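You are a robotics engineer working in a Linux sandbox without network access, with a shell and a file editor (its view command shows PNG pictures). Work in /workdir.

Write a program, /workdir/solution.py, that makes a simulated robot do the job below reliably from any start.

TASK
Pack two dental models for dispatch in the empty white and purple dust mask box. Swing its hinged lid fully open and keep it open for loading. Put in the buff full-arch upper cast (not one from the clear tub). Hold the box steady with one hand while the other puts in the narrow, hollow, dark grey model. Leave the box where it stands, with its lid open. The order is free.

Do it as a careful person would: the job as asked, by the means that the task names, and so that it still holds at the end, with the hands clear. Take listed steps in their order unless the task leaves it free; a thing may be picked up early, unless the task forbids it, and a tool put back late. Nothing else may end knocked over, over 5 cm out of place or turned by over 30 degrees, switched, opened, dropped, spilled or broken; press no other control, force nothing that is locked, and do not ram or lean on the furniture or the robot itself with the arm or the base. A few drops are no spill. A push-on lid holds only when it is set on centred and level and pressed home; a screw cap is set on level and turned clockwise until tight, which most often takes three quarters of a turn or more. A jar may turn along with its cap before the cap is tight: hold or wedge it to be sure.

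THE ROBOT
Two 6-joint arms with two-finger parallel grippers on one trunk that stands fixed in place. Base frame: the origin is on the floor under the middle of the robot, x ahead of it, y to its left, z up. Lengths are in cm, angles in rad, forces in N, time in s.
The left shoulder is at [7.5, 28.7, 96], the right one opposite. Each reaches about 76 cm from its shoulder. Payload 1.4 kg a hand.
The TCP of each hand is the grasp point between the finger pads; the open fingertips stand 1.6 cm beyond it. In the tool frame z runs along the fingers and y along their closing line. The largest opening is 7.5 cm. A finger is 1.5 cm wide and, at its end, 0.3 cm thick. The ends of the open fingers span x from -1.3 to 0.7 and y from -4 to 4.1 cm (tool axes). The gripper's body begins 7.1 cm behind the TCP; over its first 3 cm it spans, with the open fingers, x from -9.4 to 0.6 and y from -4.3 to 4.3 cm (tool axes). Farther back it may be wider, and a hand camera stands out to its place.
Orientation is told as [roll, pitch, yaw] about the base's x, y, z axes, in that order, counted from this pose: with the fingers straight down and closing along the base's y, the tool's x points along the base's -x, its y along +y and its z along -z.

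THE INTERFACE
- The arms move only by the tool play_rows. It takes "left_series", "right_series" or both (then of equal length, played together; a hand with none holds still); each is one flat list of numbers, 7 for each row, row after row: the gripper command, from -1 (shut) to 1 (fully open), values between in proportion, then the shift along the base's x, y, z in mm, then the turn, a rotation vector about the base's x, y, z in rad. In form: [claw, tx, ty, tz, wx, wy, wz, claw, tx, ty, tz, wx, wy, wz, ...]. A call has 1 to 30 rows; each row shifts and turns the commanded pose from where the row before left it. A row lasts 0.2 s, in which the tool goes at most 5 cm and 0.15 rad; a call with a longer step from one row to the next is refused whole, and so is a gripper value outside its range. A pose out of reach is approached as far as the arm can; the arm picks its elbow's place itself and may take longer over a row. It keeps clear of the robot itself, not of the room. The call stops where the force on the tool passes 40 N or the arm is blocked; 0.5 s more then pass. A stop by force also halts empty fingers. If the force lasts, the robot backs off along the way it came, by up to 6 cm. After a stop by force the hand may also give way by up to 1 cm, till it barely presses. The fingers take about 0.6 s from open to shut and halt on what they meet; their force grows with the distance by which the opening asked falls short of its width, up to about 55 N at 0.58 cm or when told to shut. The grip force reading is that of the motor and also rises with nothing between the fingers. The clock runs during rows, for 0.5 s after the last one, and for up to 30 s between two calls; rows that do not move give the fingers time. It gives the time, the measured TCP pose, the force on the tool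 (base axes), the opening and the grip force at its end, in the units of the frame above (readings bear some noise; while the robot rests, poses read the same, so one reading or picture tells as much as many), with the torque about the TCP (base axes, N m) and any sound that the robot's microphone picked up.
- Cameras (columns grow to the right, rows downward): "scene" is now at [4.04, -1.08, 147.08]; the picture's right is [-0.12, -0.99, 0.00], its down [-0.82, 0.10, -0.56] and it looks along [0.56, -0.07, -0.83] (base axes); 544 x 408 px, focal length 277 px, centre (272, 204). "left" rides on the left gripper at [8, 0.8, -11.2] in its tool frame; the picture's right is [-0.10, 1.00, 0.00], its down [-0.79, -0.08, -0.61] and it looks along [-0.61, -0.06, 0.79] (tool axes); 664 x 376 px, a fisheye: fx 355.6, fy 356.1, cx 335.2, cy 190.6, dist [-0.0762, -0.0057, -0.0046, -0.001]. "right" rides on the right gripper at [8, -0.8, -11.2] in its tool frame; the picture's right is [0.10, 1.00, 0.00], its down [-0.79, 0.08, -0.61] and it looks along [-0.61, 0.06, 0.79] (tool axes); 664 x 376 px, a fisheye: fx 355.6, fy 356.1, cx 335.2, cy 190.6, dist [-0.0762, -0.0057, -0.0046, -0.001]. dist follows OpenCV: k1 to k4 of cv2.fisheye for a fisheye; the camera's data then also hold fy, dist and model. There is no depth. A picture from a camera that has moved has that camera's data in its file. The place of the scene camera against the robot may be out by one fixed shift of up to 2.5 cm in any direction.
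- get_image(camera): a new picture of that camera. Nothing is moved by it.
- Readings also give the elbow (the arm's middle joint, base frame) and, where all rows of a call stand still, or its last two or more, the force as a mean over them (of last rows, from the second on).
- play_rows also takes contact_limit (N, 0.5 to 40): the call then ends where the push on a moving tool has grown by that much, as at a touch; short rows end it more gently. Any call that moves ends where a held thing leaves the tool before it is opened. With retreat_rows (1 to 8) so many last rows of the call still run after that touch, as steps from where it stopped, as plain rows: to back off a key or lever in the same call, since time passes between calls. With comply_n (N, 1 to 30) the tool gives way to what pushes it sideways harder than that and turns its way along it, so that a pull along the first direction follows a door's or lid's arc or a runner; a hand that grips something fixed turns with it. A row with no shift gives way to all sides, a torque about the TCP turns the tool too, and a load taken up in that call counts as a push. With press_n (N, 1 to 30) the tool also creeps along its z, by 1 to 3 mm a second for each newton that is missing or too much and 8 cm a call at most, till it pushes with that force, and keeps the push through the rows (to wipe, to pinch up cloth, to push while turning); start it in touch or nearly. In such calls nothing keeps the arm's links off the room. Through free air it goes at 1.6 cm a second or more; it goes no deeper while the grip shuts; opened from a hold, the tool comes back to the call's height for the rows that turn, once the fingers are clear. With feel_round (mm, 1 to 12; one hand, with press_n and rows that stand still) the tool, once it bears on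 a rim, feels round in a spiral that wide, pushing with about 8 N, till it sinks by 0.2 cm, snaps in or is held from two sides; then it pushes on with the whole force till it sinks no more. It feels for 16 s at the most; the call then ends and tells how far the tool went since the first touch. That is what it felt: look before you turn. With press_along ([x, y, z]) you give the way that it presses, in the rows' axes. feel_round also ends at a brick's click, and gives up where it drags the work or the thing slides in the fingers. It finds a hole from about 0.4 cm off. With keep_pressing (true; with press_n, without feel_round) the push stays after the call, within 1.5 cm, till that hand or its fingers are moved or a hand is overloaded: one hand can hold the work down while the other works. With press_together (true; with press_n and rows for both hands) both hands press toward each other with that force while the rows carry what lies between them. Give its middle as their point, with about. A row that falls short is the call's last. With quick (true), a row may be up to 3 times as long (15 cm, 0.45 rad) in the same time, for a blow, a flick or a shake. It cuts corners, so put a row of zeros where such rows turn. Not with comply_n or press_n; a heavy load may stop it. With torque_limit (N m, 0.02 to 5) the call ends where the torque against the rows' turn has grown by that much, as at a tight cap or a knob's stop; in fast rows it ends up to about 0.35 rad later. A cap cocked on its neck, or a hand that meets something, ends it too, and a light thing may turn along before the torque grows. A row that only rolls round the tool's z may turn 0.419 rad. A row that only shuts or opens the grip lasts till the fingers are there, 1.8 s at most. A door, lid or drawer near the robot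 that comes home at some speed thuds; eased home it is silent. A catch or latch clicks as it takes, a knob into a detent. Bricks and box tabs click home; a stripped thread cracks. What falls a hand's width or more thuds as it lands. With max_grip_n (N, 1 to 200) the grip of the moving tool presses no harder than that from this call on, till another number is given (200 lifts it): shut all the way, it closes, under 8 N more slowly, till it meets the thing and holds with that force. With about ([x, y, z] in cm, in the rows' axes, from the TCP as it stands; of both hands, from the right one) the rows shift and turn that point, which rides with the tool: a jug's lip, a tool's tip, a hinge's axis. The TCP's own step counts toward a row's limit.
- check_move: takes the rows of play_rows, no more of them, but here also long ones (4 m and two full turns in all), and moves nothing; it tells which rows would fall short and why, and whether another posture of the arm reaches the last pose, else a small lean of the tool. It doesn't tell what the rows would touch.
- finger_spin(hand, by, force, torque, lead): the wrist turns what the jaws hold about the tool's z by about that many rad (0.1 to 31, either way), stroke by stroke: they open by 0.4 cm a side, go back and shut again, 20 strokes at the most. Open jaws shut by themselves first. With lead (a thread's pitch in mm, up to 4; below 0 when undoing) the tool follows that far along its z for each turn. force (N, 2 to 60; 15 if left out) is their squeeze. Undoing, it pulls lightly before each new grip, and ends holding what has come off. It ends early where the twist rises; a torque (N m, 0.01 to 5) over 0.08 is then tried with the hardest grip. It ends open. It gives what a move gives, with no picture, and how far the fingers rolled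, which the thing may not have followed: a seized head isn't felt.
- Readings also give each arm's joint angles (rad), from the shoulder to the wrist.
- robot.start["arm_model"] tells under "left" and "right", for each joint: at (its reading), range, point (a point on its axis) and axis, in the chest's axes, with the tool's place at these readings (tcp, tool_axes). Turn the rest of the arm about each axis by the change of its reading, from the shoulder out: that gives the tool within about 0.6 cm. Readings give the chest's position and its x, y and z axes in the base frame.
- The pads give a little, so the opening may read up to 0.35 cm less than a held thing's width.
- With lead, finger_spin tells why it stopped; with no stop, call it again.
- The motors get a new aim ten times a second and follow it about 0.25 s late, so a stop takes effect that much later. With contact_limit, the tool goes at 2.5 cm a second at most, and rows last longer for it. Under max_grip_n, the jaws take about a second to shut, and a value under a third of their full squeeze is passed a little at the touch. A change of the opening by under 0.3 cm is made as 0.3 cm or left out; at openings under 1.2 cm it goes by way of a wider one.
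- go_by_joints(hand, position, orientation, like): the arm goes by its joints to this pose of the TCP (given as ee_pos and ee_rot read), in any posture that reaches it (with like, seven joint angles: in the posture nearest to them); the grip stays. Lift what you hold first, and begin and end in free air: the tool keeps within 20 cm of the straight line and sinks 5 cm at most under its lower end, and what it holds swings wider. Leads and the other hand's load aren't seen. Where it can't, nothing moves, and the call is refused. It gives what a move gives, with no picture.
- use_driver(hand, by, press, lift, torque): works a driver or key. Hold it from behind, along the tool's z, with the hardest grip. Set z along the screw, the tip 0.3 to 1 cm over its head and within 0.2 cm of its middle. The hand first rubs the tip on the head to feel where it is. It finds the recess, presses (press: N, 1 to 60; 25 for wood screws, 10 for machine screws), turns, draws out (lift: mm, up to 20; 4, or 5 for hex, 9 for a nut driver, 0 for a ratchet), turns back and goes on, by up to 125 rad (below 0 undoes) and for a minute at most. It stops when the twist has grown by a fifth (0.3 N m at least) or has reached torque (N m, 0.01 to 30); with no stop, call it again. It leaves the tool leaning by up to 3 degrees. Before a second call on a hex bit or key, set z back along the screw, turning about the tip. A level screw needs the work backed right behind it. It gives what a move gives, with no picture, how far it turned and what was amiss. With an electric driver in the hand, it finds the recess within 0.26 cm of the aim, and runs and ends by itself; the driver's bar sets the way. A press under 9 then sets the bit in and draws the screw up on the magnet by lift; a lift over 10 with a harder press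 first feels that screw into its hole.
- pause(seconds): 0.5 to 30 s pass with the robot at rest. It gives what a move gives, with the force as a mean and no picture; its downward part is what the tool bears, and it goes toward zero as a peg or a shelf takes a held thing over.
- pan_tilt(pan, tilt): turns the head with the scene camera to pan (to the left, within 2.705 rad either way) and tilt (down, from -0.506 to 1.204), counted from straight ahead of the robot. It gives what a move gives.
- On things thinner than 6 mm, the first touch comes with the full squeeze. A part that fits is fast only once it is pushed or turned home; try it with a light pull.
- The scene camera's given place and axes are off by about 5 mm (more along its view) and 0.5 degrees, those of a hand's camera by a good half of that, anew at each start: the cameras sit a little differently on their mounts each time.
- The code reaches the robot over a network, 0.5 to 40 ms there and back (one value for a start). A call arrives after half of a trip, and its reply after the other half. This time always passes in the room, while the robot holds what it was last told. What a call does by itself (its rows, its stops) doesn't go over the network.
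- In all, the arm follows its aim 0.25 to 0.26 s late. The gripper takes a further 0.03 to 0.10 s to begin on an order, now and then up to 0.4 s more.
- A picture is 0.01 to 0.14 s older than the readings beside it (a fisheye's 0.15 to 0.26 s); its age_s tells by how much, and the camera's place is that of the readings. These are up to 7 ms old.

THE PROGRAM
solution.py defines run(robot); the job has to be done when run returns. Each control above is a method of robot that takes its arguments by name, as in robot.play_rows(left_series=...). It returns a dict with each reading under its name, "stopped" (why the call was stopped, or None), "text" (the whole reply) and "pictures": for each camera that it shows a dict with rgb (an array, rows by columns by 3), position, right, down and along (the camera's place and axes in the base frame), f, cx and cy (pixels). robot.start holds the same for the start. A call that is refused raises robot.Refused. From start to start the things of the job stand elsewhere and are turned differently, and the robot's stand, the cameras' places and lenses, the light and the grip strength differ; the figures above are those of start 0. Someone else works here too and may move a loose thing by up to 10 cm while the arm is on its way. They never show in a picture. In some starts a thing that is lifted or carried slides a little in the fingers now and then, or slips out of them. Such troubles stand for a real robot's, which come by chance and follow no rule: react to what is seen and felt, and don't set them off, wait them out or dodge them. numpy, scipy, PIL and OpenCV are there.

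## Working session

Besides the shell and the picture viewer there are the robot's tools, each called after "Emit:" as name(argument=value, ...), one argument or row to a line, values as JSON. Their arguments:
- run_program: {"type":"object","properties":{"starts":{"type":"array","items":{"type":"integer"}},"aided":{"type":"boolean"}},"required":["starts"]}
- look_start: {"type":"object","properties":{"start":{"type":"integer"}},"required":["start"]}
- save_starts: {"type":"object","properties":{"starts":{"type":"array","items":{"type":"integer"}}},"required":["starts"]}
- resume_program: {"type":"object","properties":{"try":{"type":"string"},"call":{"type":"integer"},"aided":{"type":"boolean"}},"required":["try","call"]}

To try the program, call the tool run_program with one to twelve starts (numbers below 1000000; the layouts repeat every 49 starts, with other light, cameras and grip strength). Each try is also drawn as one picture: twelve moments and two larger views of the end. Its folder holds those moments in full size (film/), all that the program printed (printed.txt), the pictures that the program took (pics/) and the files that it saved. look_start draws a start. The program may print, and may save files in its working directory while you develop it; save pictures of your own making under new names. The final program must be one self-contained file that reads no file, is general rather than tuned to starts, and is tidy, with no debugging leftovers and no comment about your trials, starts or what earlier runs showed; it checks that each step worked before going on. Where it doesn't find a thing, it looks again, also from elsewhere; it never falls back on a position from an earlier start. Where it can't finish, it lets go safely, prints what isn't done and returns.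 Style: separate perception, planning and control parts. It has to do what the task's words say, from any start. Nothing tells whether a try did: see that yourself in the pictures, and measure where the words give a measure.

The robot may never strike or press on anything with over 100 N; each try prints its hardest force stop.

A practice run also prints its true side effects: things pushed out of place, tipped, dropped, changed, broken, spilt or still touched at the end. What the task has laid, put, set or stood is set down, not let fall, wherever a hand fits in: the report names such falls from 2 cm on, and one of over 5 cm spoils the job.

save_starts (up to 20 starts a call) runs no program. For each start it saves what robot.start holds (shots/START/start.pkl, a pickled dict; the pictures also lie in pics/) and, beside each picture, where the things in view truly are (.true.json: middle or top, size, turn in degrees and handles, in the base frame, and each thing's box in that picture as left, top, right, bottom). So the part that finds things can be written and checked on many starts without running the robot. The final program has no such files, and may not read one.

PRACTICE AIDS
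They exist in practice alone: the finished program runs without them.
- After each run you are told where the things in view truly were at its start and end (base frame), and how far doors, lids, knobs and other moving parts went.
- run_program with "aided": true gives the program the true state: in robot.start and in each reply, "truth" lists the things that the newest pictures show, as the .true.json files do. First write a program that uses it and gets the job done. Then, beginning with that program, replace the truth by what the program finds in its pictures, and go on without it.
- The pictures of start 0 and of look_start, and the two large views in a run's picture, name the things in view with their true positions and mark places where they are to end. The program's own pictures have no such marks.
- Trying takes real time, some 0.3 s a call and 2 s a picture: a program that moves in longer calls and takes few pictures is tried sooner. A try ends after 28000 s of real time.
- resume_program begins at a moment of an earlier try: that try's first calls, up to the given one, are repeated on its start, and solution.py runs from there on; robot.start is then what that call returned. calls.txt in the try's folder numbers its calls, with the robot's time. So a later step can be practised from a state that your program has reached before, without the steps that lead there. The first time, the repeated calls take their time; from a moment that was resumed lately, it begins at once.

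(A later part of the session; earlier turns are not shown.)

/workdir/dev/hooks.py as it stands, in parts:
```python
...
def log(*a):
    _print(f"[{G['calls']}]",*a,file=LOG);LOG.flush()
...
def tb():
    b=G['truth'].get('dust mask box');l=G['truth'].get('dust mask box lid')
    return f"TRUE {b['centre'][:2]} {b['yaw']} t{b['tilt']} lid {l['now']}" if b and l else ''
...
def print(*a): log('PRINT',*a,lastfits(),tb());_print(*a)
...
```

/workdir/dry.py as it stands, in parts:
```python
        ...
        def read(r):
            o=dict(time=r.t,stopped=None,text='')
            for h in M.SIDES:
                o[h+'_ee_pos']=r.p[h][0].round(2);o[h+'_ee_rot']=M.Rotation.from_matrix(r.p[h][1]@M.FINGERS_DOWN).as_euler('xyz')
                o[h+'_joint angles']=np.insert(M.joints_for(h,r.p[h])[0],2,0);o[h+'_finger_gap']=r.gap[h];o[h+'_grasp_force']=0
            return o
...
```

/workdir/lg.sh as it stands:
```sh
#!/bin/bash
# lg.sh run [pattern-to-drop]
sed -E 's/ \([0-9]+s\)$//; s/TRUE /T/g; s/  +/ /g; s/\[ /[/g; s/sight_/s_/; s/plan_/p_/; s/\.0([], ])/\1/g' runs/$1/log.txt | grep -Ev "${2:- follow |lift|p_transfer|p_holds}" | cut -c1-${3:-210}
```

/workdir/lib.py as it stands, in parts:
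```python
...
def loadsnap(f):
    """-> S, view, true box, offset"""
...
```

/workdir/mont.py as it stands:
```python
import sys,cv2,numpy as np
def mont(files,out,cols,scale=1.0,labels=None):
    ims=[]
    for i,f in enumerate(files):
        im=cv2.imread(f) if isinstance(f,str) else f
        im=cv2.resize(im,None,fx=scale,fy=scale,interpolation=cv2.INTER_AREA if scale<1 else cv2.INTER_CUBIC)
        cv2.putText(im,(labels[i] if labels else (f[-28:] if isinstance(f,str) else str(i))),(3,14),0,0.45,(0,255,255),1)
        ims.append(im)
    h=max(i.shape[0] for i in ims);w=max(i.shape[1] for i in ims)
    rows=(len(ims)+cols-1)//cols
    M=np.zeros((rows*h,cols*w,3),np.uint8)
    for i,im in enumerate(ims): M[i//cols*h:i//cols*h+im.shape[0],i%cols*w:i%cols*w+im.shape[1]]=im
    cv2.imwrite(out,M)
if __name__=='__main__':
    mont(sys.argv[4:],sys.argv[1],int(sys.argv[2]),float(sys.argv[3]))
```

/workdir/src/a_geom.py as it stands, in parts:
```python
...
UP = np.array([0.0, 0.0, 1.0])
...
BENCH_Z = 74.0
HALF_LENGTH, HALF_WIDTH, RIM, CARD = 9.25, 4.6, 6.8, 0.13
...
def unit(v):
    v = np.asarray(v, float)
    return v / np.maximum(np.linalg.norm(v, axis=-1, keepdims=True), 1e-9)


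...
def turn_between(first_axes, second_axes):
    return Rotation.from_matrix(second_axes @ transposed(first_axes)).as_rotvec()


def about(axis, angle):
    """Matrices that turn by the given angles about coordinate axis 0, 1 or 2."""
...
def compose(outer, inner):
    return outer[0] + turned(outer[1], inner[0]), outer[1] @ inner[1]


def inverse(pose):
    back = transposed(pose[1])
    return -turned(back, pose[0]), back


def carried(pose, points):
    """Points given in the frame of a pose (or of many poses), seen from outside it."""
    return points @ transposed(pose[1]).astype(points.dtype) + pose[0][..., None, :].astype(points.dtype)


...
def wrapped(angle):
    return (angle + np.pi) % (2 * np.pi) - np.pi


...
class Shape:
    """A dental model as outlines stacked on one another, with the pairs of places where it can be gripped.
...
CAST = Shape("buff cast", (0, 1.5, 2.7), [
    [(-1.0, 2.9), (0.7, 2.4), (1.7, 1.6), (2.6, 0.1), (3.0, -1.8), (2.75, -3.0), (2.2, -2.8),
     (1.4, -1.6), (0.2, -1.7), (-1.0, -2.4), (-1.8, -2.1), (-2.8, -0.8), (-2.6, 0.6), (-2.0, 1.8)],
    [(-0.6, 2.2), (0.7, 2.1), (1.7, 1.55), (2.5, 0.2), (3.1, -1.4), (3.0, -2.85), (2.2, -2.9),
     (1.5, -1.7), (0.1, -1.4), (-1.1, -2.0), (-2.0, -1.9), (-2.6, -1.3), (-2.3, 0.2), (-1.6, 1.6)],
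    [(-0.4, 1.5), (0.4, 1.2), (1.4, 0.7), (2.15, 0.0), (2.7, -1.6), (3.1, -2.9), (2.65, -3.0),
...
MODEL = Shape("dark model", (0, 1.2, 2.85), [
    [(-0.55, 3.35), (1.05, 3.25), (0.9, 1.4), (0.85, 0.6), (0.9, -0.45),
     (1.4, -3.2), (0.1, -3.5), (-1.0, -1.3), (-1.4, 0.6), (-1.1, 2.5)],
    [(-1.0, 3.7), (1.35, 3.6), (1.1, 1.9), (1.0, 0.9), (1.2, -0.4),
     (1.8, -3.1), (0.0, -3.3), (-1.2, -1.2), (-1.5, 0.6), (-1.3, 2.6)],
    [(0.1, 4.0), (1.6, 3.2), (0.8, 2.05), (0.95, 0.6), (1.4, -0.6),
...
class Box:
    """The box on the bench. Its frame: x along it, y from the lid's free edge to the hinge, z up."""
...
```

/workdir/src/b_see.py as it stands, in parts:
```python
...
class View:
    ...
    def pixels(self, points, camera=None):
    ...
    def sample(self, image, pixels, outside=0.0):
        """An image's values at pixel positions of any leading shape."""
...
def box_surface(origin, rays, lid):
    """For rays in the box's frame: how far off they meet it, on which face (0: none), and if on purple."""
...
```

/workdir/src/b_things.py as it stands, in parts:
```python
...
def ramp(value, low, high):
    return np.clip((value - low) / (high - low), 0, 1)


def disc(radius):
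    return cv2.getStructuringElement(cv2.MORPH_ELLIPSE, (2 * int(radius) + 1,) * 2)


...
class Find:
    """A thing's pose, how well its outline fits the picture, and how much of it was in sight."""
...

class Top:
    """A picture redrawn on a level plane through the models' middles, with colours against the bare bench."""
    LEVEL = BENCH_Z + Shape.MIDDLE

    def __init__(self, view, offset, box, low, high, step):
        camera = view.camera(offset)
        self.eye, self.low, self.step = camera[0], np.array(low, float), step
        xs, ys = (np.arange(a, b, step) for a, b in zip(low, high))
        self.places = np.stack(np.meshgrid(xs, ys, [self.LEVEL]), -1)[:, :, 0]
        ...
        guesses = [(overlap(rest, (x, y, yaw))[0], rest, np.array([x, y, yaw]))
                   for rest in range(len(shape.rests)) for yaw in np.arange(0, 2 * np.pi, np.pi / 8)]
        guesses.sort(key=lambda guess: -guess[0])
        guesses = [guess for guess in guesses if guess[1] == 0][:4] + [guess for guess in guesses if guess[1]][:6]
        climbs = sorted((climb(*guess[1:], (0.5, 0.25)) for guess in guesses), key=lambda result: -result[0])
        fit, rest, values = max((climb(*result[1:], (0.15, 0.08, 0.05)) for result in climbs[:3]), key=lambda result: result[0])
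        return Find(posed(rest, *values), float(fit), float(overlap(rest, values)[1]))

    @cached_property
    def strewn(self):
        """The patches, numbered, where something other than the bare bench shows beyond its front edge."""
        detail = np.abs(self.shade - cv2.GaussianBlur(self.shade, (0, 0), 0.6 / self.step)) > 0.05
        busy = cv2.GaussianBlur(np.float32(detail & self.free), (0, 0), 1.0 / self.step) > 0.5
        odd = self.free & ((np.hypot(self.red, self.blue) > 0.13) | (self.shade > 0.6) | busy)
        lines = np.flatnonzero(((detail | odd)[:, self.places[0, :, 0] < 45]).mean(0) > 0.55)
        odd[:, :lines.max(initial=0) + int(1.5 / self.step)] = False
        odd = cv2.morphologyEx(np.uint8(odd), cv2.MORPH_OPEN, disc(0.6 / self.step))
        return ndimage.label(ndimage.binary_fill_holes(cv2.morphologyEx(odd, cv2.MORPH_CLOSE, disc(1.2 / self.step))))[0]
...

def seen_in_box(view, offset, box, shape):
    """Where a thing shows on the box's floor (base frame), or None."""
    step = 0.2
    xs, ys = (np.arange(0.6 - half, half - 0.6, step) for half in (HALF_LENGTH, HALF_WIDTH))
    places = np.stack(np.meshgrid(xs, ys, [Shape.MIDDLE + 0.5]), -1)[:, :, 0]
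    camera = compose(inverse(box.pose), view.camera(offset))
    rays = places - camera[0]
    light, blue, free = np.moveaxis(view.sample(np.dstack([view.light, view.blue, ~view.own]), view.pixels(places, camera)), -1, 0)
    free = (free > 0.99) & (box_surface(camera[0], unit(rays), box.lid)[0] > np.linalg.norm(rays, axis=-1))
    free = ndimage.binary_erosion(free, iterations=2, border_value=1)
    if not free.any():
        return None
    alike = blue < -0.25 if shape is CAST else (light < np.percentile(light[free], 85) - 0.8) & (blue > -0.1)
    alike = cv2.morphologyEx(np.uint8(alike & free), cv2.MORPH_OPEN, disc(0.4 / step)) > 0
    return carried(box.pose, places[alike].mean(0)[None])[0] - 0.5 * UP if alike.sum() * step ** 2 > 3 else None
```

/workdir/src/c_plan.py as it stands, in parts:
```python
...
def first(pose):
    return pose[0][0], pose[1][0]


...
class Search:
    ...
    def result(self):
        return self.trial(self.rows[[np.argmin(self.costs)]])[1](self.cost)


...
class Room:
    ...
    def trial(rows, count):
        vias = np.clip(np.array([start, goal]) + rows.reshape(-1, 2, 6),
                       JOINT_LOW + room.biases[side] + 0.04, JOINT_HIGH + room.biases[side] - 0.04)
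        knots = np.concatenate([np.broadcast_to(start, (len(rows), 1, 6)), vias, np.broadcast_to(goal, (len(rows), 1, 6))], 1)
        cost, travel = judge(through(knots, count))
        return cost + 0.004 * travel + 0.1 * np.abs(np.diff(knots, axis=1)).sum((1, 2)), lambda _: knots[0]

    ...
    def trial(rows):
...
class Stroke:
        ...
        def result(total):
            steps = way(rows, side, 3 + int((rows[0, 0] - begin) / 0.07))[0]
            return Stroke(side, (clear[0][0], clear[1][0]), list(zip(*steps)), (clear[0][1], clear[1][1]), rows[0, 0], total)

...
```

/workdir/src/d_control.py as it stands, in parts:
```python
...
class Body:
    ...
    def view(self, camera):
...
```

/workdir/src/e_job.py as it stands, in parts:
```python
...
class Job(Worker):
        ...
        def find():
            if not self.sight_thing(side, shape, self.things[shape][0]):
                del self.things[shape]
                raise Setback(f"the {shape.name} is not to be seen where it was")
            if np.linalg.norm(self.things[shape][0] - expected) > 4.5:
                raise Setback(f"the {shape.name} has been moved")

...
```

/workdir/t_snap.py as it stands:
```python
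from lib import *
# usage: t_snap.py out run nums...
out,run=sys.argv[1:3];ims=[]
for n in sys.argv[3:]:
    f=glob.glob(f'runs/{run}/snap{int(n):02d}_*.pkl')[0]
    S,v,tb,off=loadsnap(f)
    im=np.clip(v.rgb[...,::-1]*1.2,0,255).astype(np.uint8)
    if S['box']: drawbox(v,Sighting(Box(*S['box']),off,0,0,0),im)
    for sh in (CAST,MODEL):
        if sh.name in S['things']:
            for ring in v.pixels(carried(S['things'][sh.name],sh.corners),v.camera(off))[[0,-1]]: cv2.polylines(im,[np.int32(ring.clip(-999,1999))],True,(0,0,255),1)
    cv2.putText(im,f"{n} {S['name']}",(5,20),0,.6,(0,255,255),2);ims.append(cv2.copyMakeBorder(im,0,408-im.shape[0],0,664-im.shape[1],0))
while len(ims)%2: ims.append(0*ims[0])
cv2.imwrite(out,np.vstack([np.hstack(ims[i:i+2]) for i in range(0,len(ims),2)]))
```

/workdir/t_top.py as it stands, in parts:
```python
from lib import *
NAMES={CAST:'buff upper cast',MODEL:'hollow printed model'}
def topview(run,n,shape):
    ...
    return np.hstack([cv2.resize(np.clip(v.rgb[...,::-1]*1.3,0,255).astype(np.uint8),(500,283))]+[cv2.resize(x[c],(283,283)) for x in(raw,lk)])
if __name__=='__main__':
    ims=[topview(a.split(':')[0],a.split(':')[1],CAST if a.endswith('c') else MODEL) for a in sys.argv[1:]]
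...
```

```bash
cd /workdir && cp -r src src_bak2 && python - <<'EOF'
p='/workdir/src/b_things.py';s=open(p).read()
a=s.index('class Top:');b=s.index('    @cached_property\n    def strewn')
new='''def nudged(pose, change):
    """A pose shifted by the first three values of a change, and turned about the vertical by the fourth."""
    return pose[0] + change[:3], about(2, change[3]) @ pose[1]


def climb(judge, pose, steps, axes):
    """Nudge a pose along some axes of change, in ever smaller steps, while its score rises."""
    best = judge(pose)
    for step in steps:
        for change in np.vstack([np.eye(4)[axes], -np.eye(4)[axes]]) * [step, step, step / 2, step / 2.5]:
            while (score := judge(nudged(pose, change))) > best:
                best, pose = score, nudged(pose, change)
    return best, pose


class Sheet:
    """A picture redrawn on a plane, with colours against the plain ground: the bench, or the inside of the box."""

    def __init__(self, view, offset, box, plane, low, high, step, inside=False):
        camera = view.camera(offset)
        self.to_plane, self.low, self.step = inverse(plane), np.array(low, float), step
        self.eye = compose(self.to_plane, camera)[0]
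        xs, ys = (np.arange(a, b, step) for a, b in zip(low, high))
        self.places = carried(plane, np.stack(np.meshgrid(xs, ys, [0.0]), -1)[:, :, 0])
        colours = view.sample(np.dstack([view.light, view.red, view.blue, ~view.own]), view.pixels(self.places, camera))
        eye, rays = compose(inverse(box.pose), camera)[0], unit(self.places - camera[0]) @ box.pose[1]
        reach, face, _ = box_surface(eye, rays, box.lid)
        hidden = face > 0
        if inside:
            to_rim = (RIM - eye[2]) / np.minimum(rays[..., 2], -1e-6)
            hidden = (reach < to_rim) | (np.abs(eye + rays * to_rim[..., None])[..., :2] > [HALF_LENGTH, HALF_WIDTH]).any(-1)
        hidden = cv2.dilate(np.uint8(hidden), disc(0.7 / step)) > 0
        self.free = (colours[..., 3] > 0.99) & ~hidden & ((self.places - camera[0]) @ camera[1][:, 2] > 1)
        light, self.red, self.blue = np.moveaxis(colours[..., :3] - self._ground(colours[..., :3]), -1, 0)
        self.shade = -light

    @staticmethod
    def facing(view, offset, box, middle):
        """The sheet through a place that is square to the line of sight."""
        back = unit(view.camera(offset)[0] - middle)
        across = unit(np.cross(back, view.pose[1][:, 1]))
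        return Sheet(view, offset, box, (middle, np.stack([across, np.cross(back, across), back], 1)), (-12, -12), (12, 12), 0.1)

    def cells(self, points):
        """Where points show on the plane, as (column, row)."""
        points = carried(self.to_plane, points)
        scale = self.eye[2] / np.maximum(self.eye[2] - points[..., 2:], 0.5)
        return (self.eye[:2] + (points[..., :2] - self.eye[:2]) * scale - self.low) / self.step

    def _ground(self, colours):
        """The colour that the ground would have at each place with nothing on it."""
        skip = max(1, round(1.0 / self.step))
        coarse, free = colours[::skip, ::skip], self.free[::skip, ::skip]
        bright = ndimage.percentile_filter(np.where(free, coarse[..., 0], -9), 85, 15)
        plain = free & (coarse[..., 0] > bright - 0.35) & (coarse[..., 0] > -0.8) & (coarse[..., 1] - coarse[..., 2] < 0.25)
        for width, slack in ((7, 0.15), (4, 0.07), (3, 0.0)):
            weight = plain[..., None] + 1e-6 * free[..., None] + 1e-12
            bare = (ndimage.gaussian_filter(coarse * weight, (width, width, 0), truncate=8)
                    / ndimage.gaussian_filter(weight, (width, width, 0), truncate=8))
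            plain = free & (np.abs(coarse - bare) < [0.25, slack, slack]).all(-1)
        return cv2.resize(np.float32(bare), None, fx=skip, fy=skip)[:len(colours), :colours.shape[1]]

    def likeness(self, shape):
        """How much each place has the colour of a thing, from 0 to 1."""
        red, blue = (cv2.GaussianBlur(channel, (0, 0), 0.1 / self.step) for channel in (self.red, self.blue))
        if shape is CAST:
            nearby = cv2.dilate(cv2.GaussianBlur(-blue * self.free, (0, 0), 0.4 / self.step), disc(1.0 / self.step))
            return ramp(-blue / np.clip(nearby, 0.3, 0.5), 0.38, 0.55) * ramp(red, -0.06, 0.0) * self.free
        grey = ramp(blue - red, 0.42, 0.3) * ramp(red + blue, 0.55, 0.4) * ramp(blue, -0.2, -0.1)
        return ramp(self.shade, 0.15, 0.3) * ramp(red + blue + 0.09 * self.shade, 0.08, 0.14) * grey * self.free

    def silhouette(self, shape, pose, corner, size):
        rings = np.round((self.cells(carried(pose, shape.corners)) - corner) * 8).astype(np.int32)
        image = np.zeros(size, np.uint8)
        following = np.roll(rings, -1, axis=1)
        for side in np.stack([rings[:-1], following[:-1], following[1:], rings[1:]], 2).reshape(-1, 4, 2):
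            cv2.fillConvexPoly(image, side, 1, cv2.LINE_8, 3)
        for ring in rings[[0, -1]]:
            cv2.fillPoly(image, [ring], 1, cv2.LINE_8, 3)
        return image

    def patches(self, shape):
        """For each patch of a thing's colour and size: its middle on the plane, and a function that rates poses by it."""
        likeness = self.likeness(shape)
        solid = cv2.morphologyEx(np.uint8(likeness > 0.5), cv2.MORPH_OPEN, disc(0.35 / self.step))
        count, labels, stats, middles = cv2.connectedComponentsWithStats(cv2.morphologyEx(solid, cv2.MORPH_CLOSE, disc(0.3 / self.step)))
        return [(self.low + middles[k] * self.step, self._rater(shape, likeness, labels == k, middles[k]))
                for k in range(1, count) if 3 < stats[k, cv2.CC_STAT_AREA] * self.step ** 2 < 120]

    def _rater(self, shape, likeness, patch, middle):
        reach = int(8 / self.step)
        corner = np.maximum(np.round(middle).astype(int) - reach, 0)
        window = np.s_[corner[1]:corner[1] + 2 * reach, corner[0]:corner[0] + 2 * reach]
        free = np.float32(self.free[window])
        seen = np.float32(np.maximum(likeness[window], patch[window] * 0.8) * cv2.dilate(np.uint8(patch[window]), disc(2.0 / self.step)))

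        def rate(pose):
            image = self.silhouette(shape, pose, corner, free.shape)
            both, drawn = (seen * image).sum(), (free * image).sum()
            in_sight = drawn / max(image.sum(), 1)
            return Find(pose, float(both / (seen.sum() + drawn - both) - 0.15 * (1 - in_sight)), float(in_sight))

        return rate

    def refind(self, shape, pose):
        """The thing's best pose close to where it is taken to be, or None."""
        def fitted(rate):
            def judge(trial):
                change = np.append(trial[0] - pose[0], turn_between(pose[1], trial[1])[2])
                return rate(trial).fit - 0.01 * ((change / [0.8, 0.8, 0.3, 0.17]) ** 2).sum()

            return rate(climb(judge, pose, (0.5, 0.3, 0.2, 0.12, 0.08, 0.05), [0, 1, 2, 3])[1])

        return max((fitted(rate) for _, rate in self.patches(shape)), key=lambda find: find.fit, default=None)


class Top(Sheet):
    """The level sheet through the middles of the models."""

    def __init__(self, view, offset, box, low, high, step, inside=False):
        super().__init__(view, offset, box, (UP * (BENCH_Z + Shape.MIDDLE), np.eye(3)), low, high, step, inside)

    def finds(self, shape, upset=False):
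        """The thing's best pose in each patch, best first. Unless it may be upset, it most likely stands as usual."""
        found = []
        for middle, rate in self.patches(shape):
            def judge(pose):
                return rate(pose).fit - (0.03 if upset else 0.15) * (pose[1][2, 2] < 0.99)

            usual, *others = ([compose((np.array([*middle, BENCH_Z]), about(2, yaw)), rest)
                               for yaw in np.arange(0, 2 * np.pi, np.pi / 8)] for rest in shape.rests)
            guesses = sorted(usual, key=judge)[-4:] + sorted(sum(others, []), key=judge)[-6:]
            rough = sorted((climb(judge, pose, (0.5, 0.25), [0, 1, 3]) for pose in guesses), key=lambda result: result[0])
            fine = (climb(judge, pose, (0.15, 0.08, 0.05), [0, 1, 3]) for _, pose in rough[-3:])
            found.append(rate(max(fine, key=lambda result: result[0])[1]))
        return sorted(found, key=lambda find: -find.fit)

'''
s=s[:a]+new+s[b:]
s=s[:s.index('def seen_in_box')].rstrip()+'\n'
open(p,'w').write(s)
EOF
cat > t_in.py <<'EOF'
from lib import *
import re,os
from multiprocessing import Pool
NAMES={CAST:'buff upper cast',MODEL:'hollow printed model'}
def one(a):
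    run,n=a
    f=glob.glob(f'runs/{run}/snap{int(n):02d}_*.pkl')[0];S,v,tb,off=loadsnap(f);box=Box(*S['box'])
    t=Top(v,off,box,box.middle[:2]-18,box.middle[:2]+18,.12,True);out=f"{run} #{n} free {t.free.sum()*.0144:.0f} |";ims=[]
    for sh in (CAST,MODEL):
        T=S['truth'][NAMES[sh]];loc=carried(inverse(tb.pose),np.array([T['centre']]))[0];isin=abs(loc[0])<9.2 and abs(loc[1])<4.6
        fs=t.finds(sh,True);out+=f" {sh.name[:4]} {'IN ' if isin else 'out'} "
        lk=cv2.cvtColor(np.uint8(t.likeness(sh)*200+40*t.free),cv2.COLOR_GRAY2BGR)
        if fs:
            g=fs[0];e=carried(inverse(box.pose),g.pose[0][None])[0]-loc
            out+=f"f{g.fit:.2f} s{g.in_sight:.2f} e{e[:2].round(1)} y{np.degrees(wrapped(np.arctan2(g.pose[1][1,0],g.pose[1][0,0])-np.radians(T['yaw']))):.0f} u{g.pose[1][2,2]:.1f}|"
            cs,_=cv2.findContours(t.silhouette(sh,g.pose,0,t.free.shape),cv2.RETR_LIST,cv2.CHAIN_APPROX_NONE);cv2.drawContours(lk,cs,-1,(0,255,0),1)
        else: out+='-|'
        ims.append(lk)
    raw=np.uint8(np.clip(1.3*v.sample(v.rgb,v.pixels(t.places,v.camera(off))),0,255))[...,::-1].copy();raw[~t.free]//=3
    cv2.putText(raw,f"{run[1:]}#{n}",(3,20),0,.7,(0,255,255),2)
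    return out,np.hstack([cv2.resize(x,(150,150),interpolation=cv2.INTER_AREA) for x in [raw]+ims])
if __name__=='__main__':
    A=[]
    for f in sorted(glob.glob('runs/*/log.txt')):
        for n in re.findall(r'sight_in_box #(\d+)',open(f).read()):
            if not('018_start2/' in f and int(n)>50): A.append((f.split('/')[1],n))
    if sys.argv[1:]: A=[a for a in A if any(a[0].startswith(x) for x in sys.argv[1:])]
    R=Pool(2).map(one,A)
    for o,_ in R: print(o)
    ims=[i for _,i in R]
    while len(ims)%3: ims.append(0*ims[0])
    cv2.imwrite('v/a.png',np.vstack([np.hstack(ims[i:i+3]) for i in range(0,len(ims),3)]))
EOF
export OMP_NUM_THREADS=1 OPENBLAS_NUM_THREADS=1; time python t_in.py
```

```text
014_start1 #13 free 393 | buff IN  f0.79 s0.58 e[-0.1  1.2] y-2 u1.0| dark out -|
014_start1 #14 free 289 | buff IN  f0.83 s0.62 e[-0.2  1.2] y16 u1.0| dark out -|
014_start1 #20 free 321 | buff IN  f0.86 s0.60 e[-0.   0.6] y9 u1.0| dark IN  f0.62 s0.60 e[0.8 0.5] y6 u1.0|
014_start1 #21 free 242 | buff IN  f0.92 s0.77 e[-0.5  0.4] y2 u1.0| dark IN  f0.76 s0.72 e[0.5 0.5] y7 u1.0|
014_start3 #14 free 399 | buff IN  f0.68 s0.48 e[-0.4  0.6] y-26 u1.0| dark out -|
014_start3 #15 free 201 | buff IN  f0.89 s1.00 e[-1.5  0.9] y1 u1.0| dark out -|
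014_start3 #25 free 389 | buff IN  f0.69 s0.18 e[-0.3 -2.3] y135 u-0.0| dark IN  f0.78 s0.25 e[-1.4 -0.1] y-19 u1.0|
014_start3 #26 free 212 | buff IN  f0.57 s0.39 e[-1.4  0. ] y49 u1.0| dark IN  f0.82 s0.51 e[-1.9  1.9] y-172 u0.3|
016_start22 #21 free 241 | buff IN  f0.82 s1.00 e[0.2 0.4] y4 u1.0| dark out -|
016_start22 #27 free 110 | buff IN  -| dark IN  -|
016_start22 #28 free 69 | buff IN  f0.80 s0.22 e[-0.5 -3.1] y49 u1.0| dark IN  f0.81 s0.64 e[-1.4  0.7] y10 u1.0|
016_start8 #19 free 228 | buff IN  f0.92 s0.98 e[ 0.4 -1.2] y-1 u1.0| dark out -|
016_start8 #20 free 262 | buff IN  f0.85 s0.37 e[-1.4 -1.1] y-2 u1.0| dark out -|
016_start8 #58 free 0 | buff IN  -| dark out -|
016_start8 #59 free 254 | buff IN  f0.77 s0.24 e[-1.6 -0.2] y-7 u1.0| dark out -|
018_start0 #16 free 220 | buff IN  f0.45 s0.59 e[ 0.8 -0.9] y-10 u1.0| dark out -|
018_start0 #17 free 235 | buff IN  f0.91 s1.00 e[ 0.9 -0.1] y4 u1.0| dark out -|
018_start0 #29 free 0 | buff IN  -| dark IN  -|
018_start0 #30 free 247 | buff IN  f0.84 s0.96 e[-0.6  0.7] y5 u1.0| dark IN  f0.50 s0.96 e[-5.8  1.1] y16 u1.0|
018_start2 #44 free 143 | buff IN  -| dark out -|
018_start2 #45 free 200 | buff IN  f0.66 s0.32 e[-0.3  0.7] y7 u1.0| dark out -|
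018_start2 #47 free 257 | buff IN  f0.93 s0.85 e[-0.2  0.5] y3 u1.0| dark out -|
018_start2 #48 free 222 | buff IN  f0.64 s0.31 e[-0.4  0.9] y-2 u1.0| dark out -|
018_start22 #17 free 415 | buff IN  f0.71 s0.37 e[-0.1  0.9] y1 u1.0| dark out -|
018_start22 #18 free 267 | buff IN  f0.87 s1.00 e[0.1 0.4] y3 u1.0| dark out -|
018_start22 #26 free 228 | buff IN  -| dark IN  f0.49 s0.46 e[-2.2  1.6] y81 u1.0|
018_start22 #27 free 161 | buff IN  f0.73 s0.52 e[ 0.9 -1.6] y138 u-0.0| dark IN  f0.66 s0.51 e[-0.3  0.7] y-114 u0.3|
018_start22 #29 free 205 | buff IN  f0.94 s1.00 e[-0.2  0.7] y4 u1.0| dark IN  f0.56 s0.61 e[-0.9 -2.6] y102 u1.0|
018_start8 #18 free 226 | buff IN  f0.94 s0.95 e[ 0.1 -0.9] y-0 u1.0| dark out -|
018_start8 #19 free 255 | buff IN  f0.93 s0.98 e[-0.2 -1. ] y-0 u1.0| dark out -|
018_start8 #30 free 152 | buff IN  f0.68 s0.78 e[ 0.2 -0.5] y108 u1.0| dark IN  f0.71 s0.45 e[ 0.7 -0.5] y5 u1.0|
018_start8 #31 free 183 | buff IN  f0.89 s0.92 e[1.9 0.1] y0 u1.0| dark IN  f0.81 s0.82 e[3.2 1.1] y14 u1.0|
real	0m3.550s
user	0m5.256s
sys	0m0.257s
```

View /workdir/v/a.png

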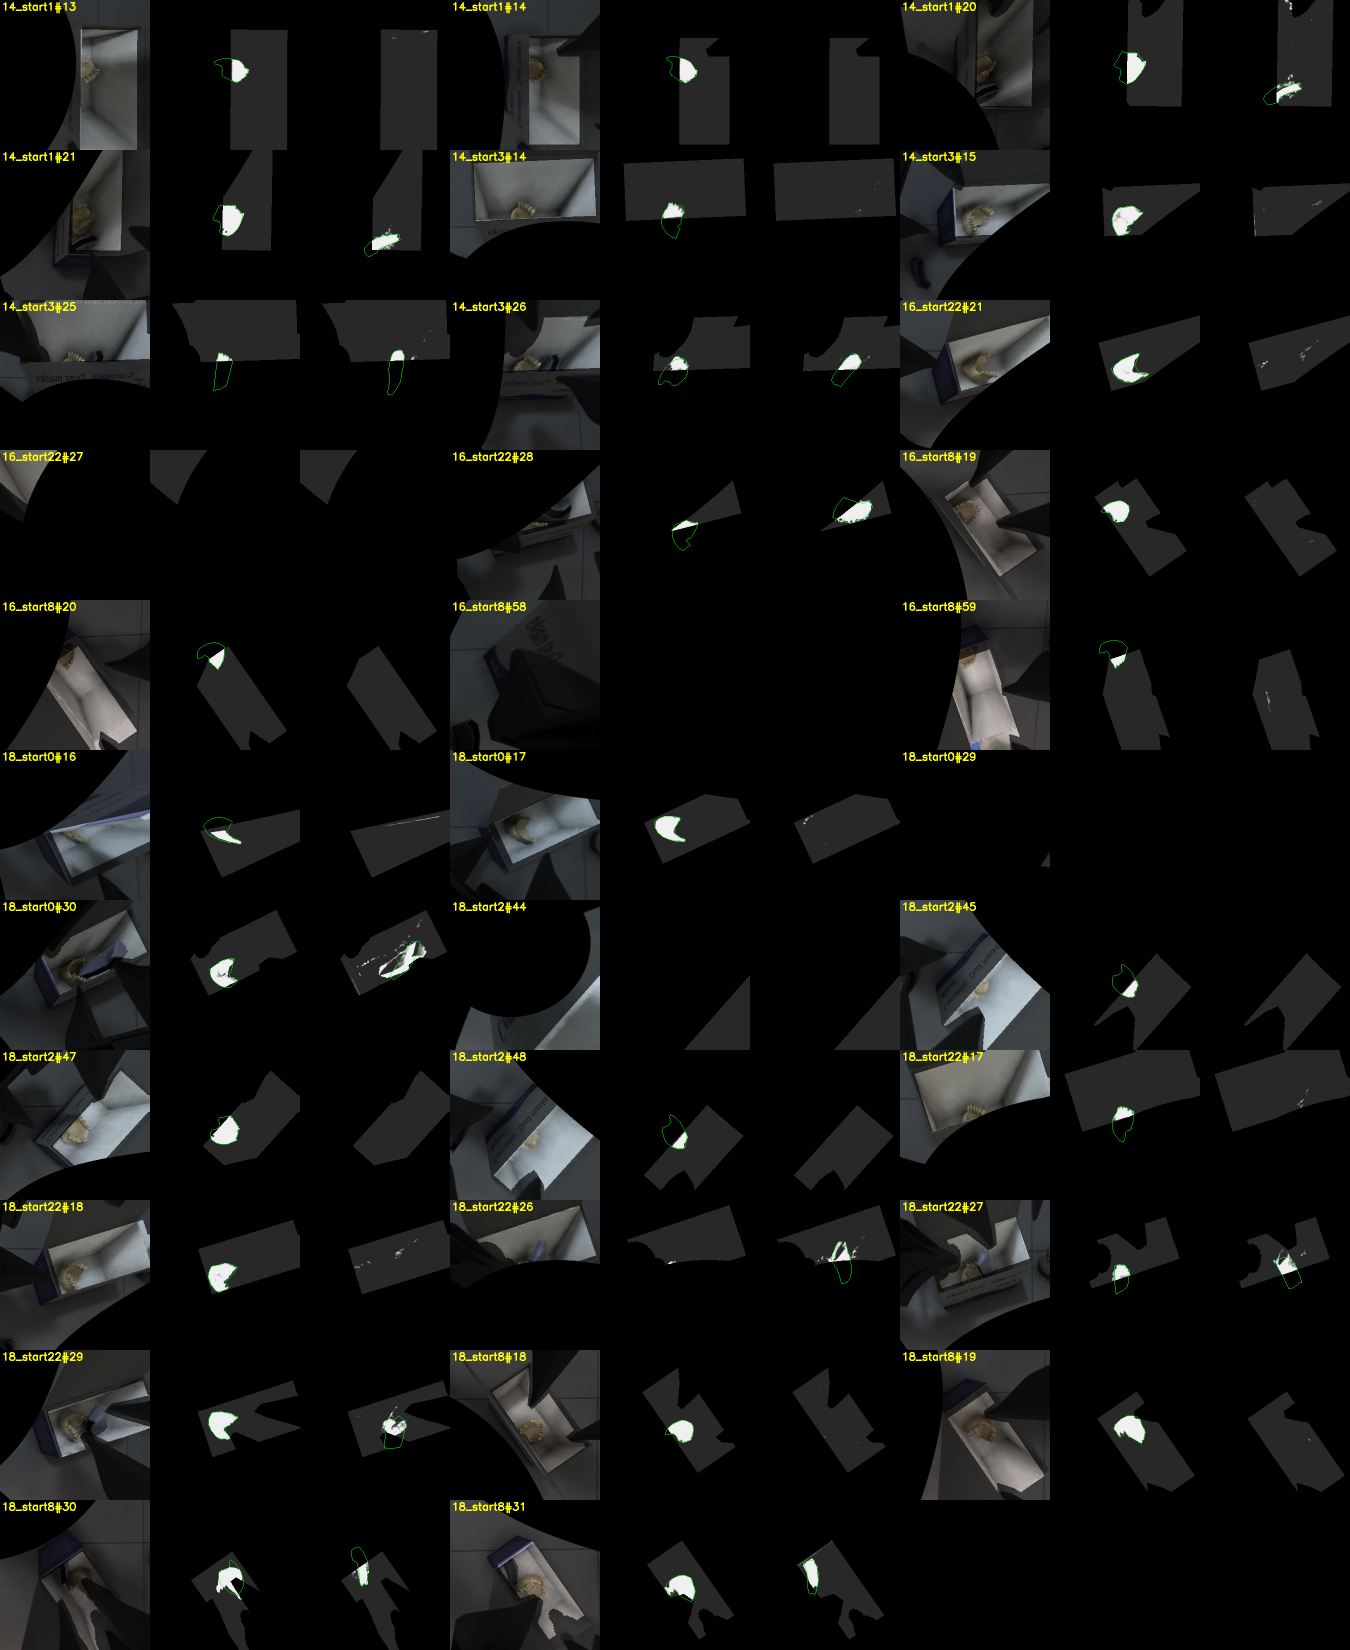

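```bash
cd /workdir && ./lg.sh 018_start8 ' follow |lift|p_holds|p_transfer|shots' 190 | tail -32; echo; ./lg.sh 018_start22 ' follow |lift|p_holds|shots|p_transfer' 190 | tail -26
```

```text
[41] p_roles buff cast r 1.8 
[44] s_thing #10 r True [52.3 -26. 75.3] -105 up1 T[51.9, -26.5, 75.4] -104 t0
[46] s_thing #11 r False T[45.1, -28.5, 75.4] -102 t0
[46] PRINT Setback: the buff cast is not to be seen where it was T[51.4, 1.6] 55 t0 lid 110.0
[48] survey #12 box 51.3 1.8 55 lid 110 T[51.4, 1.6] 55 t0 lid 110 <265 0.81 l110> <243 0.73 l105> d[34.9 18.6 75.3] 166 up1 b[45.3 -28.4 75.3] -107 up1 | T[45.1, -28.5, 75.4] -102 t0 T[35.1
[48] p_roles dark model l 1.3 pinch 0.1
[48] p_roles buff cast r 2.5 
[51] s_thing #13 r True [45.3 -28.4 75.3] -102 up1 T[45.1, -28.5, 75.4] -102 t0
[53] s_thing #14 r True [45.5 -28.9 75.3] -102 up1 T[45.1, -28.5, 75.4] -102 t0
[58] descend r [0.1 -0.1 0.3] [0.1 -0. -0. ] [-0.1 -0.1 -0. ] [-0.1 0.1 -0.1] [-0.1 -0. -0.1]
[60] set_gap r gap 5.43 F 29.8
[64] s_box #17 r box 51.3 1.8 55 lid 110 T[51.4, 1.6] 55 t0 lid 110 [-0.4 3.5 -4.6 5.3 1. -7.1] d[0.07 -0.59 -0.38] <93 0.71 l110>
[70] descend r [0. 0. -0.2] [-0.4 -0.1 -0.3] [0. 0. 0.] [0.1 0.1 0.2] [0.3 0.1 0.1] [0.1 -0.1 0.1]
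[73] s_in_box #18 r True T[52.6, 3.1, 75.8] -146 t0 T[51.4, 1.6] 55 t0 lid 110.0
[75] s_in_box #19 r True T[52.6, 3.1, 75.8] -146 t0 T[51.4, 1.6] 55 t0 lid 110.0
[77] survey #20 box 51.3 1.8 55 lid 110 T[51.4, 1.6] 55 t0 lid 110 <255 0.77 l110> <236 0.71 l101> d[34.9 18.8 75.3] 167 up1 b[53.8 3.1 75.3] -145 up1 | T[52.6, 3.1, 75.8] -146 t0 T[35.1, 18
[77] p_roles dark model r 0.7 pinch 0.1
[81] s_thing #21 r True [34.4 20.5 75.3] 164 up1 T[35.1, 18.4, 75.4] 166 t0
[84] s_thing #22 r True [35.8 22.7 75.3] 169 up1 T[35.1, 18.4, 75.4] 166 t0
[86] s_thing #23 r True [35.3 22.4 75.3] 167 up1 T[35.1, 18.4, 75.4] 166 t0
[91] descend r [0.2 -0.1 0.2] [-0.3 -0.1 -0.4] [0.2 0.2 0.1] [-0.2 0. -0.1] [-0. 0.1 0.2]
[93] set_gap r gap 3.13 F 19.0
[98] s_box #26 l box 51.3 1.8 55 lid 110 T[51.4, 1.6] 55 t0 lid 110 [-1.5 1.6 -2. 3.6 -0.9 3. ] d[-0.31 0.22 -0.23] <246 0.85 l110>
[102] descend l [0.1 -0.1 0.3] [0.1 -0. 0.4] [-0.2 0.1 -0.1] [0. 0.1 0.1]
[104] set_gap l gap 0.27 F 8.2
[106] steady T[51.7, 1.7] 56 t0 lid 110.0
[109] s_box #29 r box 51.3 1.9 55 lid 110 T[51.7, 1.7] 56 t0 lid 110 [-0.1 3.5 -4.4 5. 0.8 -6.2] d[-0.09 -0.06 -0.24] <90 0.72 l110>
[115] descend r [0.1 0. 0.1] [0.1 0. 0.1] [-0.1 -0.1 -0.2] [0.1 0.1 0.4] [0.2 0.1 -0.2] [-0. -0. -0.]
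[118] s_in_box #30 r True T[47.8, -1.4, 75.8] 153 t0 T[51.7, 1.6] 56 t0 lid 110.0
[122] s_in_box #31 r True T[47.8, -1.4, 75.8] 153 t0 T[51.7, 1.6] 56 t0 lid 110.0
[126] survey #32 box 51.5 1.9 56 lid 110 T[51.7, 1.6] 56 t0 lid 110 <238 0.75 l110> <219 0.70 l107> b[54. 3.2 75.3] -144 up1 d[48.1 1. 75.3] 151 up0.9 | T[52.8, 3.1, 75.8] -145 t0 T[47.8, -1
[126] END 377.3

[60] s_thing #12 l True [50.4 -11.9 75.3] 124 up1 T[50, -11.7, 75.4] 122 t0
[62] s_thing #13 l True [50.4 -11.8 75.3] 122 up1 T[50, -11.7, 75.4] 122 t0
[67] descend l [-0.1 0.1 -0. ] [0.2 -0.2 0.1] [-0.2 0.1 -0.1] [0. 0. -0.3] [-0. -0. 0.]
[69] set_gap l gap 5.21 F 26.1
[73] s_box #16 l box 64.8 8.1 163 lid 110 T[64.5, 7.8] 163 t0 lid 110 [-0.4 0.1 0.1 -0.2 -0.5 -0.2] d[-0.06 0.22 -0.13] <165 0.87 l108>
[79] descend l [-0.1 0. -0.1] [-0. 0.1 0. ] [-0.3 0.1 -0.3] [0.1 -0. 0.2] [0.1 -0. 0. ] [-0. 0. 0.1]
[82] s_in_box #17 l True T[63.9, 7.8, 75.8] 128 t0 T[64.5, 7.8] 163 t0 lid 110.0
[84] s_in_box #18 l True T[63.9, 7.8, 75.8] 128 t0 T[64.5, 7.8] 163 t0 lid 110.0
[87] survey #19 box 64.8 8.1 163 lid 110 T[64.5, 7.8] 163 t0 lid 110 <213 0.82 l106> <181 0.80 l108> d[48.7 27.6 75.3] 175 up1 b[63.4 7.1 75.3] 131 up0.9 | T[63.9, 7.8, 75.8] 128 t0 T[48.5, 
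[87] p_roles dark model l 5.1 press 2.0
[90] s_thing #20 l True [48.4 27.6 75.3] 176 up1 T[48.5, 27.4, 75.4] 176 t0
[94] s_thing #21 l True [48.6 27.5 75.3] 174 up1 T[48.5, 27.4, 75.4] 176 t0
[99] descend l [-0. -0. 0.1] [0.1 -0. 0. ] [-0. 0. 0.1] [-0. -0. -0.2] [0. -0. -0.1]
[101] set_gap l gap 2.42 F 19.7
[105] s_box #24 r box 64.8 8.1 163 lid 110 T[64.5, 7.8] 163 t0 lid 110 [-1.4 1.8 -2.1 1.3 -3. 4.1] d[0.56 0.01 -0.16] <127 0.76 l111>
[108] descend r [0.2 -0.2 0.2] [-0. 0.1 0.1] [0.1 0.1 0.7]
[109] bear_on 0.3 r [0.27 0.17 1.05]
[109] steady T[64.7, 7.9] 162 t0 lid 110.0
[113] s_box #25 l box 65 7.9 161 lid 110 T[64.7, 7.9] 162 t0 lid 110 [-0.2 -0. 0.1 -0.4 -0.1 -0.2] d[0. 0.09 -0.07] <89 0.82 l110>
[119] descend l [-0.1 0.1 -0.3] [0. -0.1 0.4] [-0.2 -0.1 -0.4] [0.1 -0.2 0.2] [0.1 0.1 -0.1] [0.1 0.1 0.4]
[122] s_in_box #26 l False T[67.6, 7.9, 77.1] 72 t111 T[64.7, 7.9] 162 t0 lid 110.0
[126] s_in_box #27 l False T[67.6, 7.9, 77.1] 72 t110 T[64.7, 7.9] 162 t0 lid 110.0
[130] survey #28 box 65 8.2 162 lid 110 T[64.7, 7.9] 162 t0 lid 110 <208 0.80 l108> <202 0.74 l106> b[63.6 7.2 75.3] 130 up0.9 | T[64, 7.8, 75.8] 126 t0 T[67.6, 7.9, 77.1] 72 t110
[132] s_in_box #29 l True T[67.6, 7.9, 77.1] 72 t110 T[64.7, 7.9] 162 t0 lid 110.0
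[134] survey #30 box 64.9 8.1 162 lid 110 T[64.7, 7.9] 162 t0 lid 110 <205 0.78 l106> <188 0.79 l108> b[63.6 7.2 75.3] 130 up0.9 d[67.4 8.3 75.3] 162 up1 | T[64, 7.8, 75.8] 126 t0 T[67.6, 7.
[134] END 409.9
```

```bash
cd /workdir && export OMP_NUM_THREADS=1 OPENBLAS_NUM_THREADS=1; cat > t_x.py <<'EOF'
from lib import *
for f in sorted(glob.glob('runs/018_start8/snap*_right.pkl')):
    S,v,tb,off=loadsnap(f);B=S['B']['right']
    print(f[-12:-10],np.degrees(v.joints).round(),v.tool[0].round(1),'off',off.shift.round(1),np.degrees(off.turn).round(1),'ov',np.degrees(B.overall).round(1))
EOF
python t_x.py; python t_snap.py v/b.png 018_start8 17 21 23 24 29 31
```

```text
03 [ 29.  54.  45.  67.  77. -13.] [48.3 -3.7 89.1] off [ 0. -0. -0.] [ 0.   0.  -0.1] ov [0. 0. 0. 0. 0. 0.]
06 [ 22.  60.  64.  13.  53. -48.] [60.3  0.3 81.7] off [-0.1 -0.3 -1.6] [-3.7 -0.7  2.7] ov [ 0.5  2.3 -3.1  4.1  1.2 -4.9]
08 [19. 46. 61. 50. 53. 47.] [49.5 -1.2 94.2] off [-0.3 -0.4 -1.2] [-2.5 -0.4  3.7] ov [ 0.2  2.9 -4.   4.5  1.2 -5.2]
10 [ 25.  44.  83.  46. 125.  -0.] [ 47.5 -21.7  83.3] off [ 0.2 -0.4  0.1] [-4.   5.6  4.6] ov [ 0.2  3.  -4.3  4.8  1.  -5.7]
11 [ 5. 52. 67. 55. 90. 12.] [ 51.3 -25.1  81.3] off [-0.5 -0.6 -0.4] [-1.8  3.2  5.7] ov [ 0.2  3.  -4.3  4.8  1.  -5.7]
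13 [ 13.  58.  55.  77. 106.  28.] [ 46.6 -23.   82.6] off [-0.5 -0.7  0.1] [-1.   5.   5.8] ov [ 0.2  3.  -4.3  4.8  1.  -5.7]
14 [ 2. 34. 99. 40. 89.  8.] [ 43.4 -27.6  81. ] off [-0.1 -0.6 -0.2] [-1.8  3.4  5.7] ov [ 0.2  3.  -4.3  4.8  1.  -5.7]
15 [  1.  41. 100.  33.  89.   7.] [ 44.1 -28.2  76.7] off [-0.1 -0.6 -0.4] [-1.6  3.5  5.8] ov [ 0.2  3.  -4.3  4.8  1.  -5.7]
16 [ 1. 41. 99. 33. 89.  7.] [ 44.2 -28.1  76.6] off [-0.1 -0.6 -0.3] [-1.7  3.4  5.7] ov [ 0.2  3.  -4.3  4.8  1.  -5.7]
17 [32. 57. 46. 60. 89. 80.] [50.9  3.1 87.8] off [-0.8 -0.8 -1.1] [-3.9  1.6  5.4] ov [ 0.2  3.  -4.3  4.8  1.  -5.7]
18 [32. 56. 46. 59. 89. 81.] [50.7  4.1 88.4] off [-0.7 -1.4 -1.6] [-4.8  1.9  6.1] ov [-0.   3.3 -4.6  5.1  0.9 -6.2]
19 [22. 41. 78. 39. 60. 23.] [46.5 -2.7 88.4] off [ 0.2 -1.1 -1.4] [-3.2 -0.5  5. ] ov [-0.   3.3 -4.6  5.1  0.9 -6.2]
21 [ 67.  40.  88.  22.  99. -40.] [31.2 14.2 83.9] off [ 0.6 -0.2 -0.7] [-5.9 -1.4  4.9] ov [-0.   3.3 -4.6  5.1  0.9 -6.2]
22 [ 58.  37. 110. -17.  82.  -3.] [31.7 15.1 81.2] off [ 0.8 -0.  -1.5] [-5.2 -2.8  3.3] ov [-0.   3.3 -4.6  5.1  0.9 -6.2]
23 [ 56.  40. 107. -20.  78.  -4.] [33.3 16.6 81.2] off [ 0.8 -0.  -1.7] [-5.1 -3.   3.1] ov [-0.   3.3 -4.6  5.1  0.9 -6.2]
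24 [ 58.  50.  99. -21.  80.  -2.] [33.7 19.4 77.8] off [ 0.8 -0.2 -1.9] [-5.1 -3.1  3.1] ov [-0.   3.3 -4.6  5.1  0.9 -6.2]
25 [ 58.  50.  98. -21.  80.  -2.] [33.7 19.4 77.7] off [ 0.8 -0.2 -1.9] [-5.2 -3.1  3.1] ov [-0.   3.3 -4.6  5.1  0.9 -6.2]
29 [ 27.  39.  79.  42.  69. -22.] [46.5 -5.  86.9] off [ 0.3 -0.6 -0.8] [-3.2  0.3  5.2] ov [-0.   3.3 -4.6  5.1  0.9 -6.2]
30 [ 27.  40.  78.  42.  70. -22.] [46.5 -4.8 86.7] off [ 0.1 -0.7 -1. ] [-3.1  0.7  5.3] ov [-0.   3.3 -4.5  5.   0.9 -6.2]
31 [ 50.  15. 114.   7. 121. -56.] [42.8 -4.1 94.8] off [ 0.7  0.2 -0.4] [-8.2  1.5  3.3] ov [-0.   3.3 -4.5  5.   0.9 -6.2]
```

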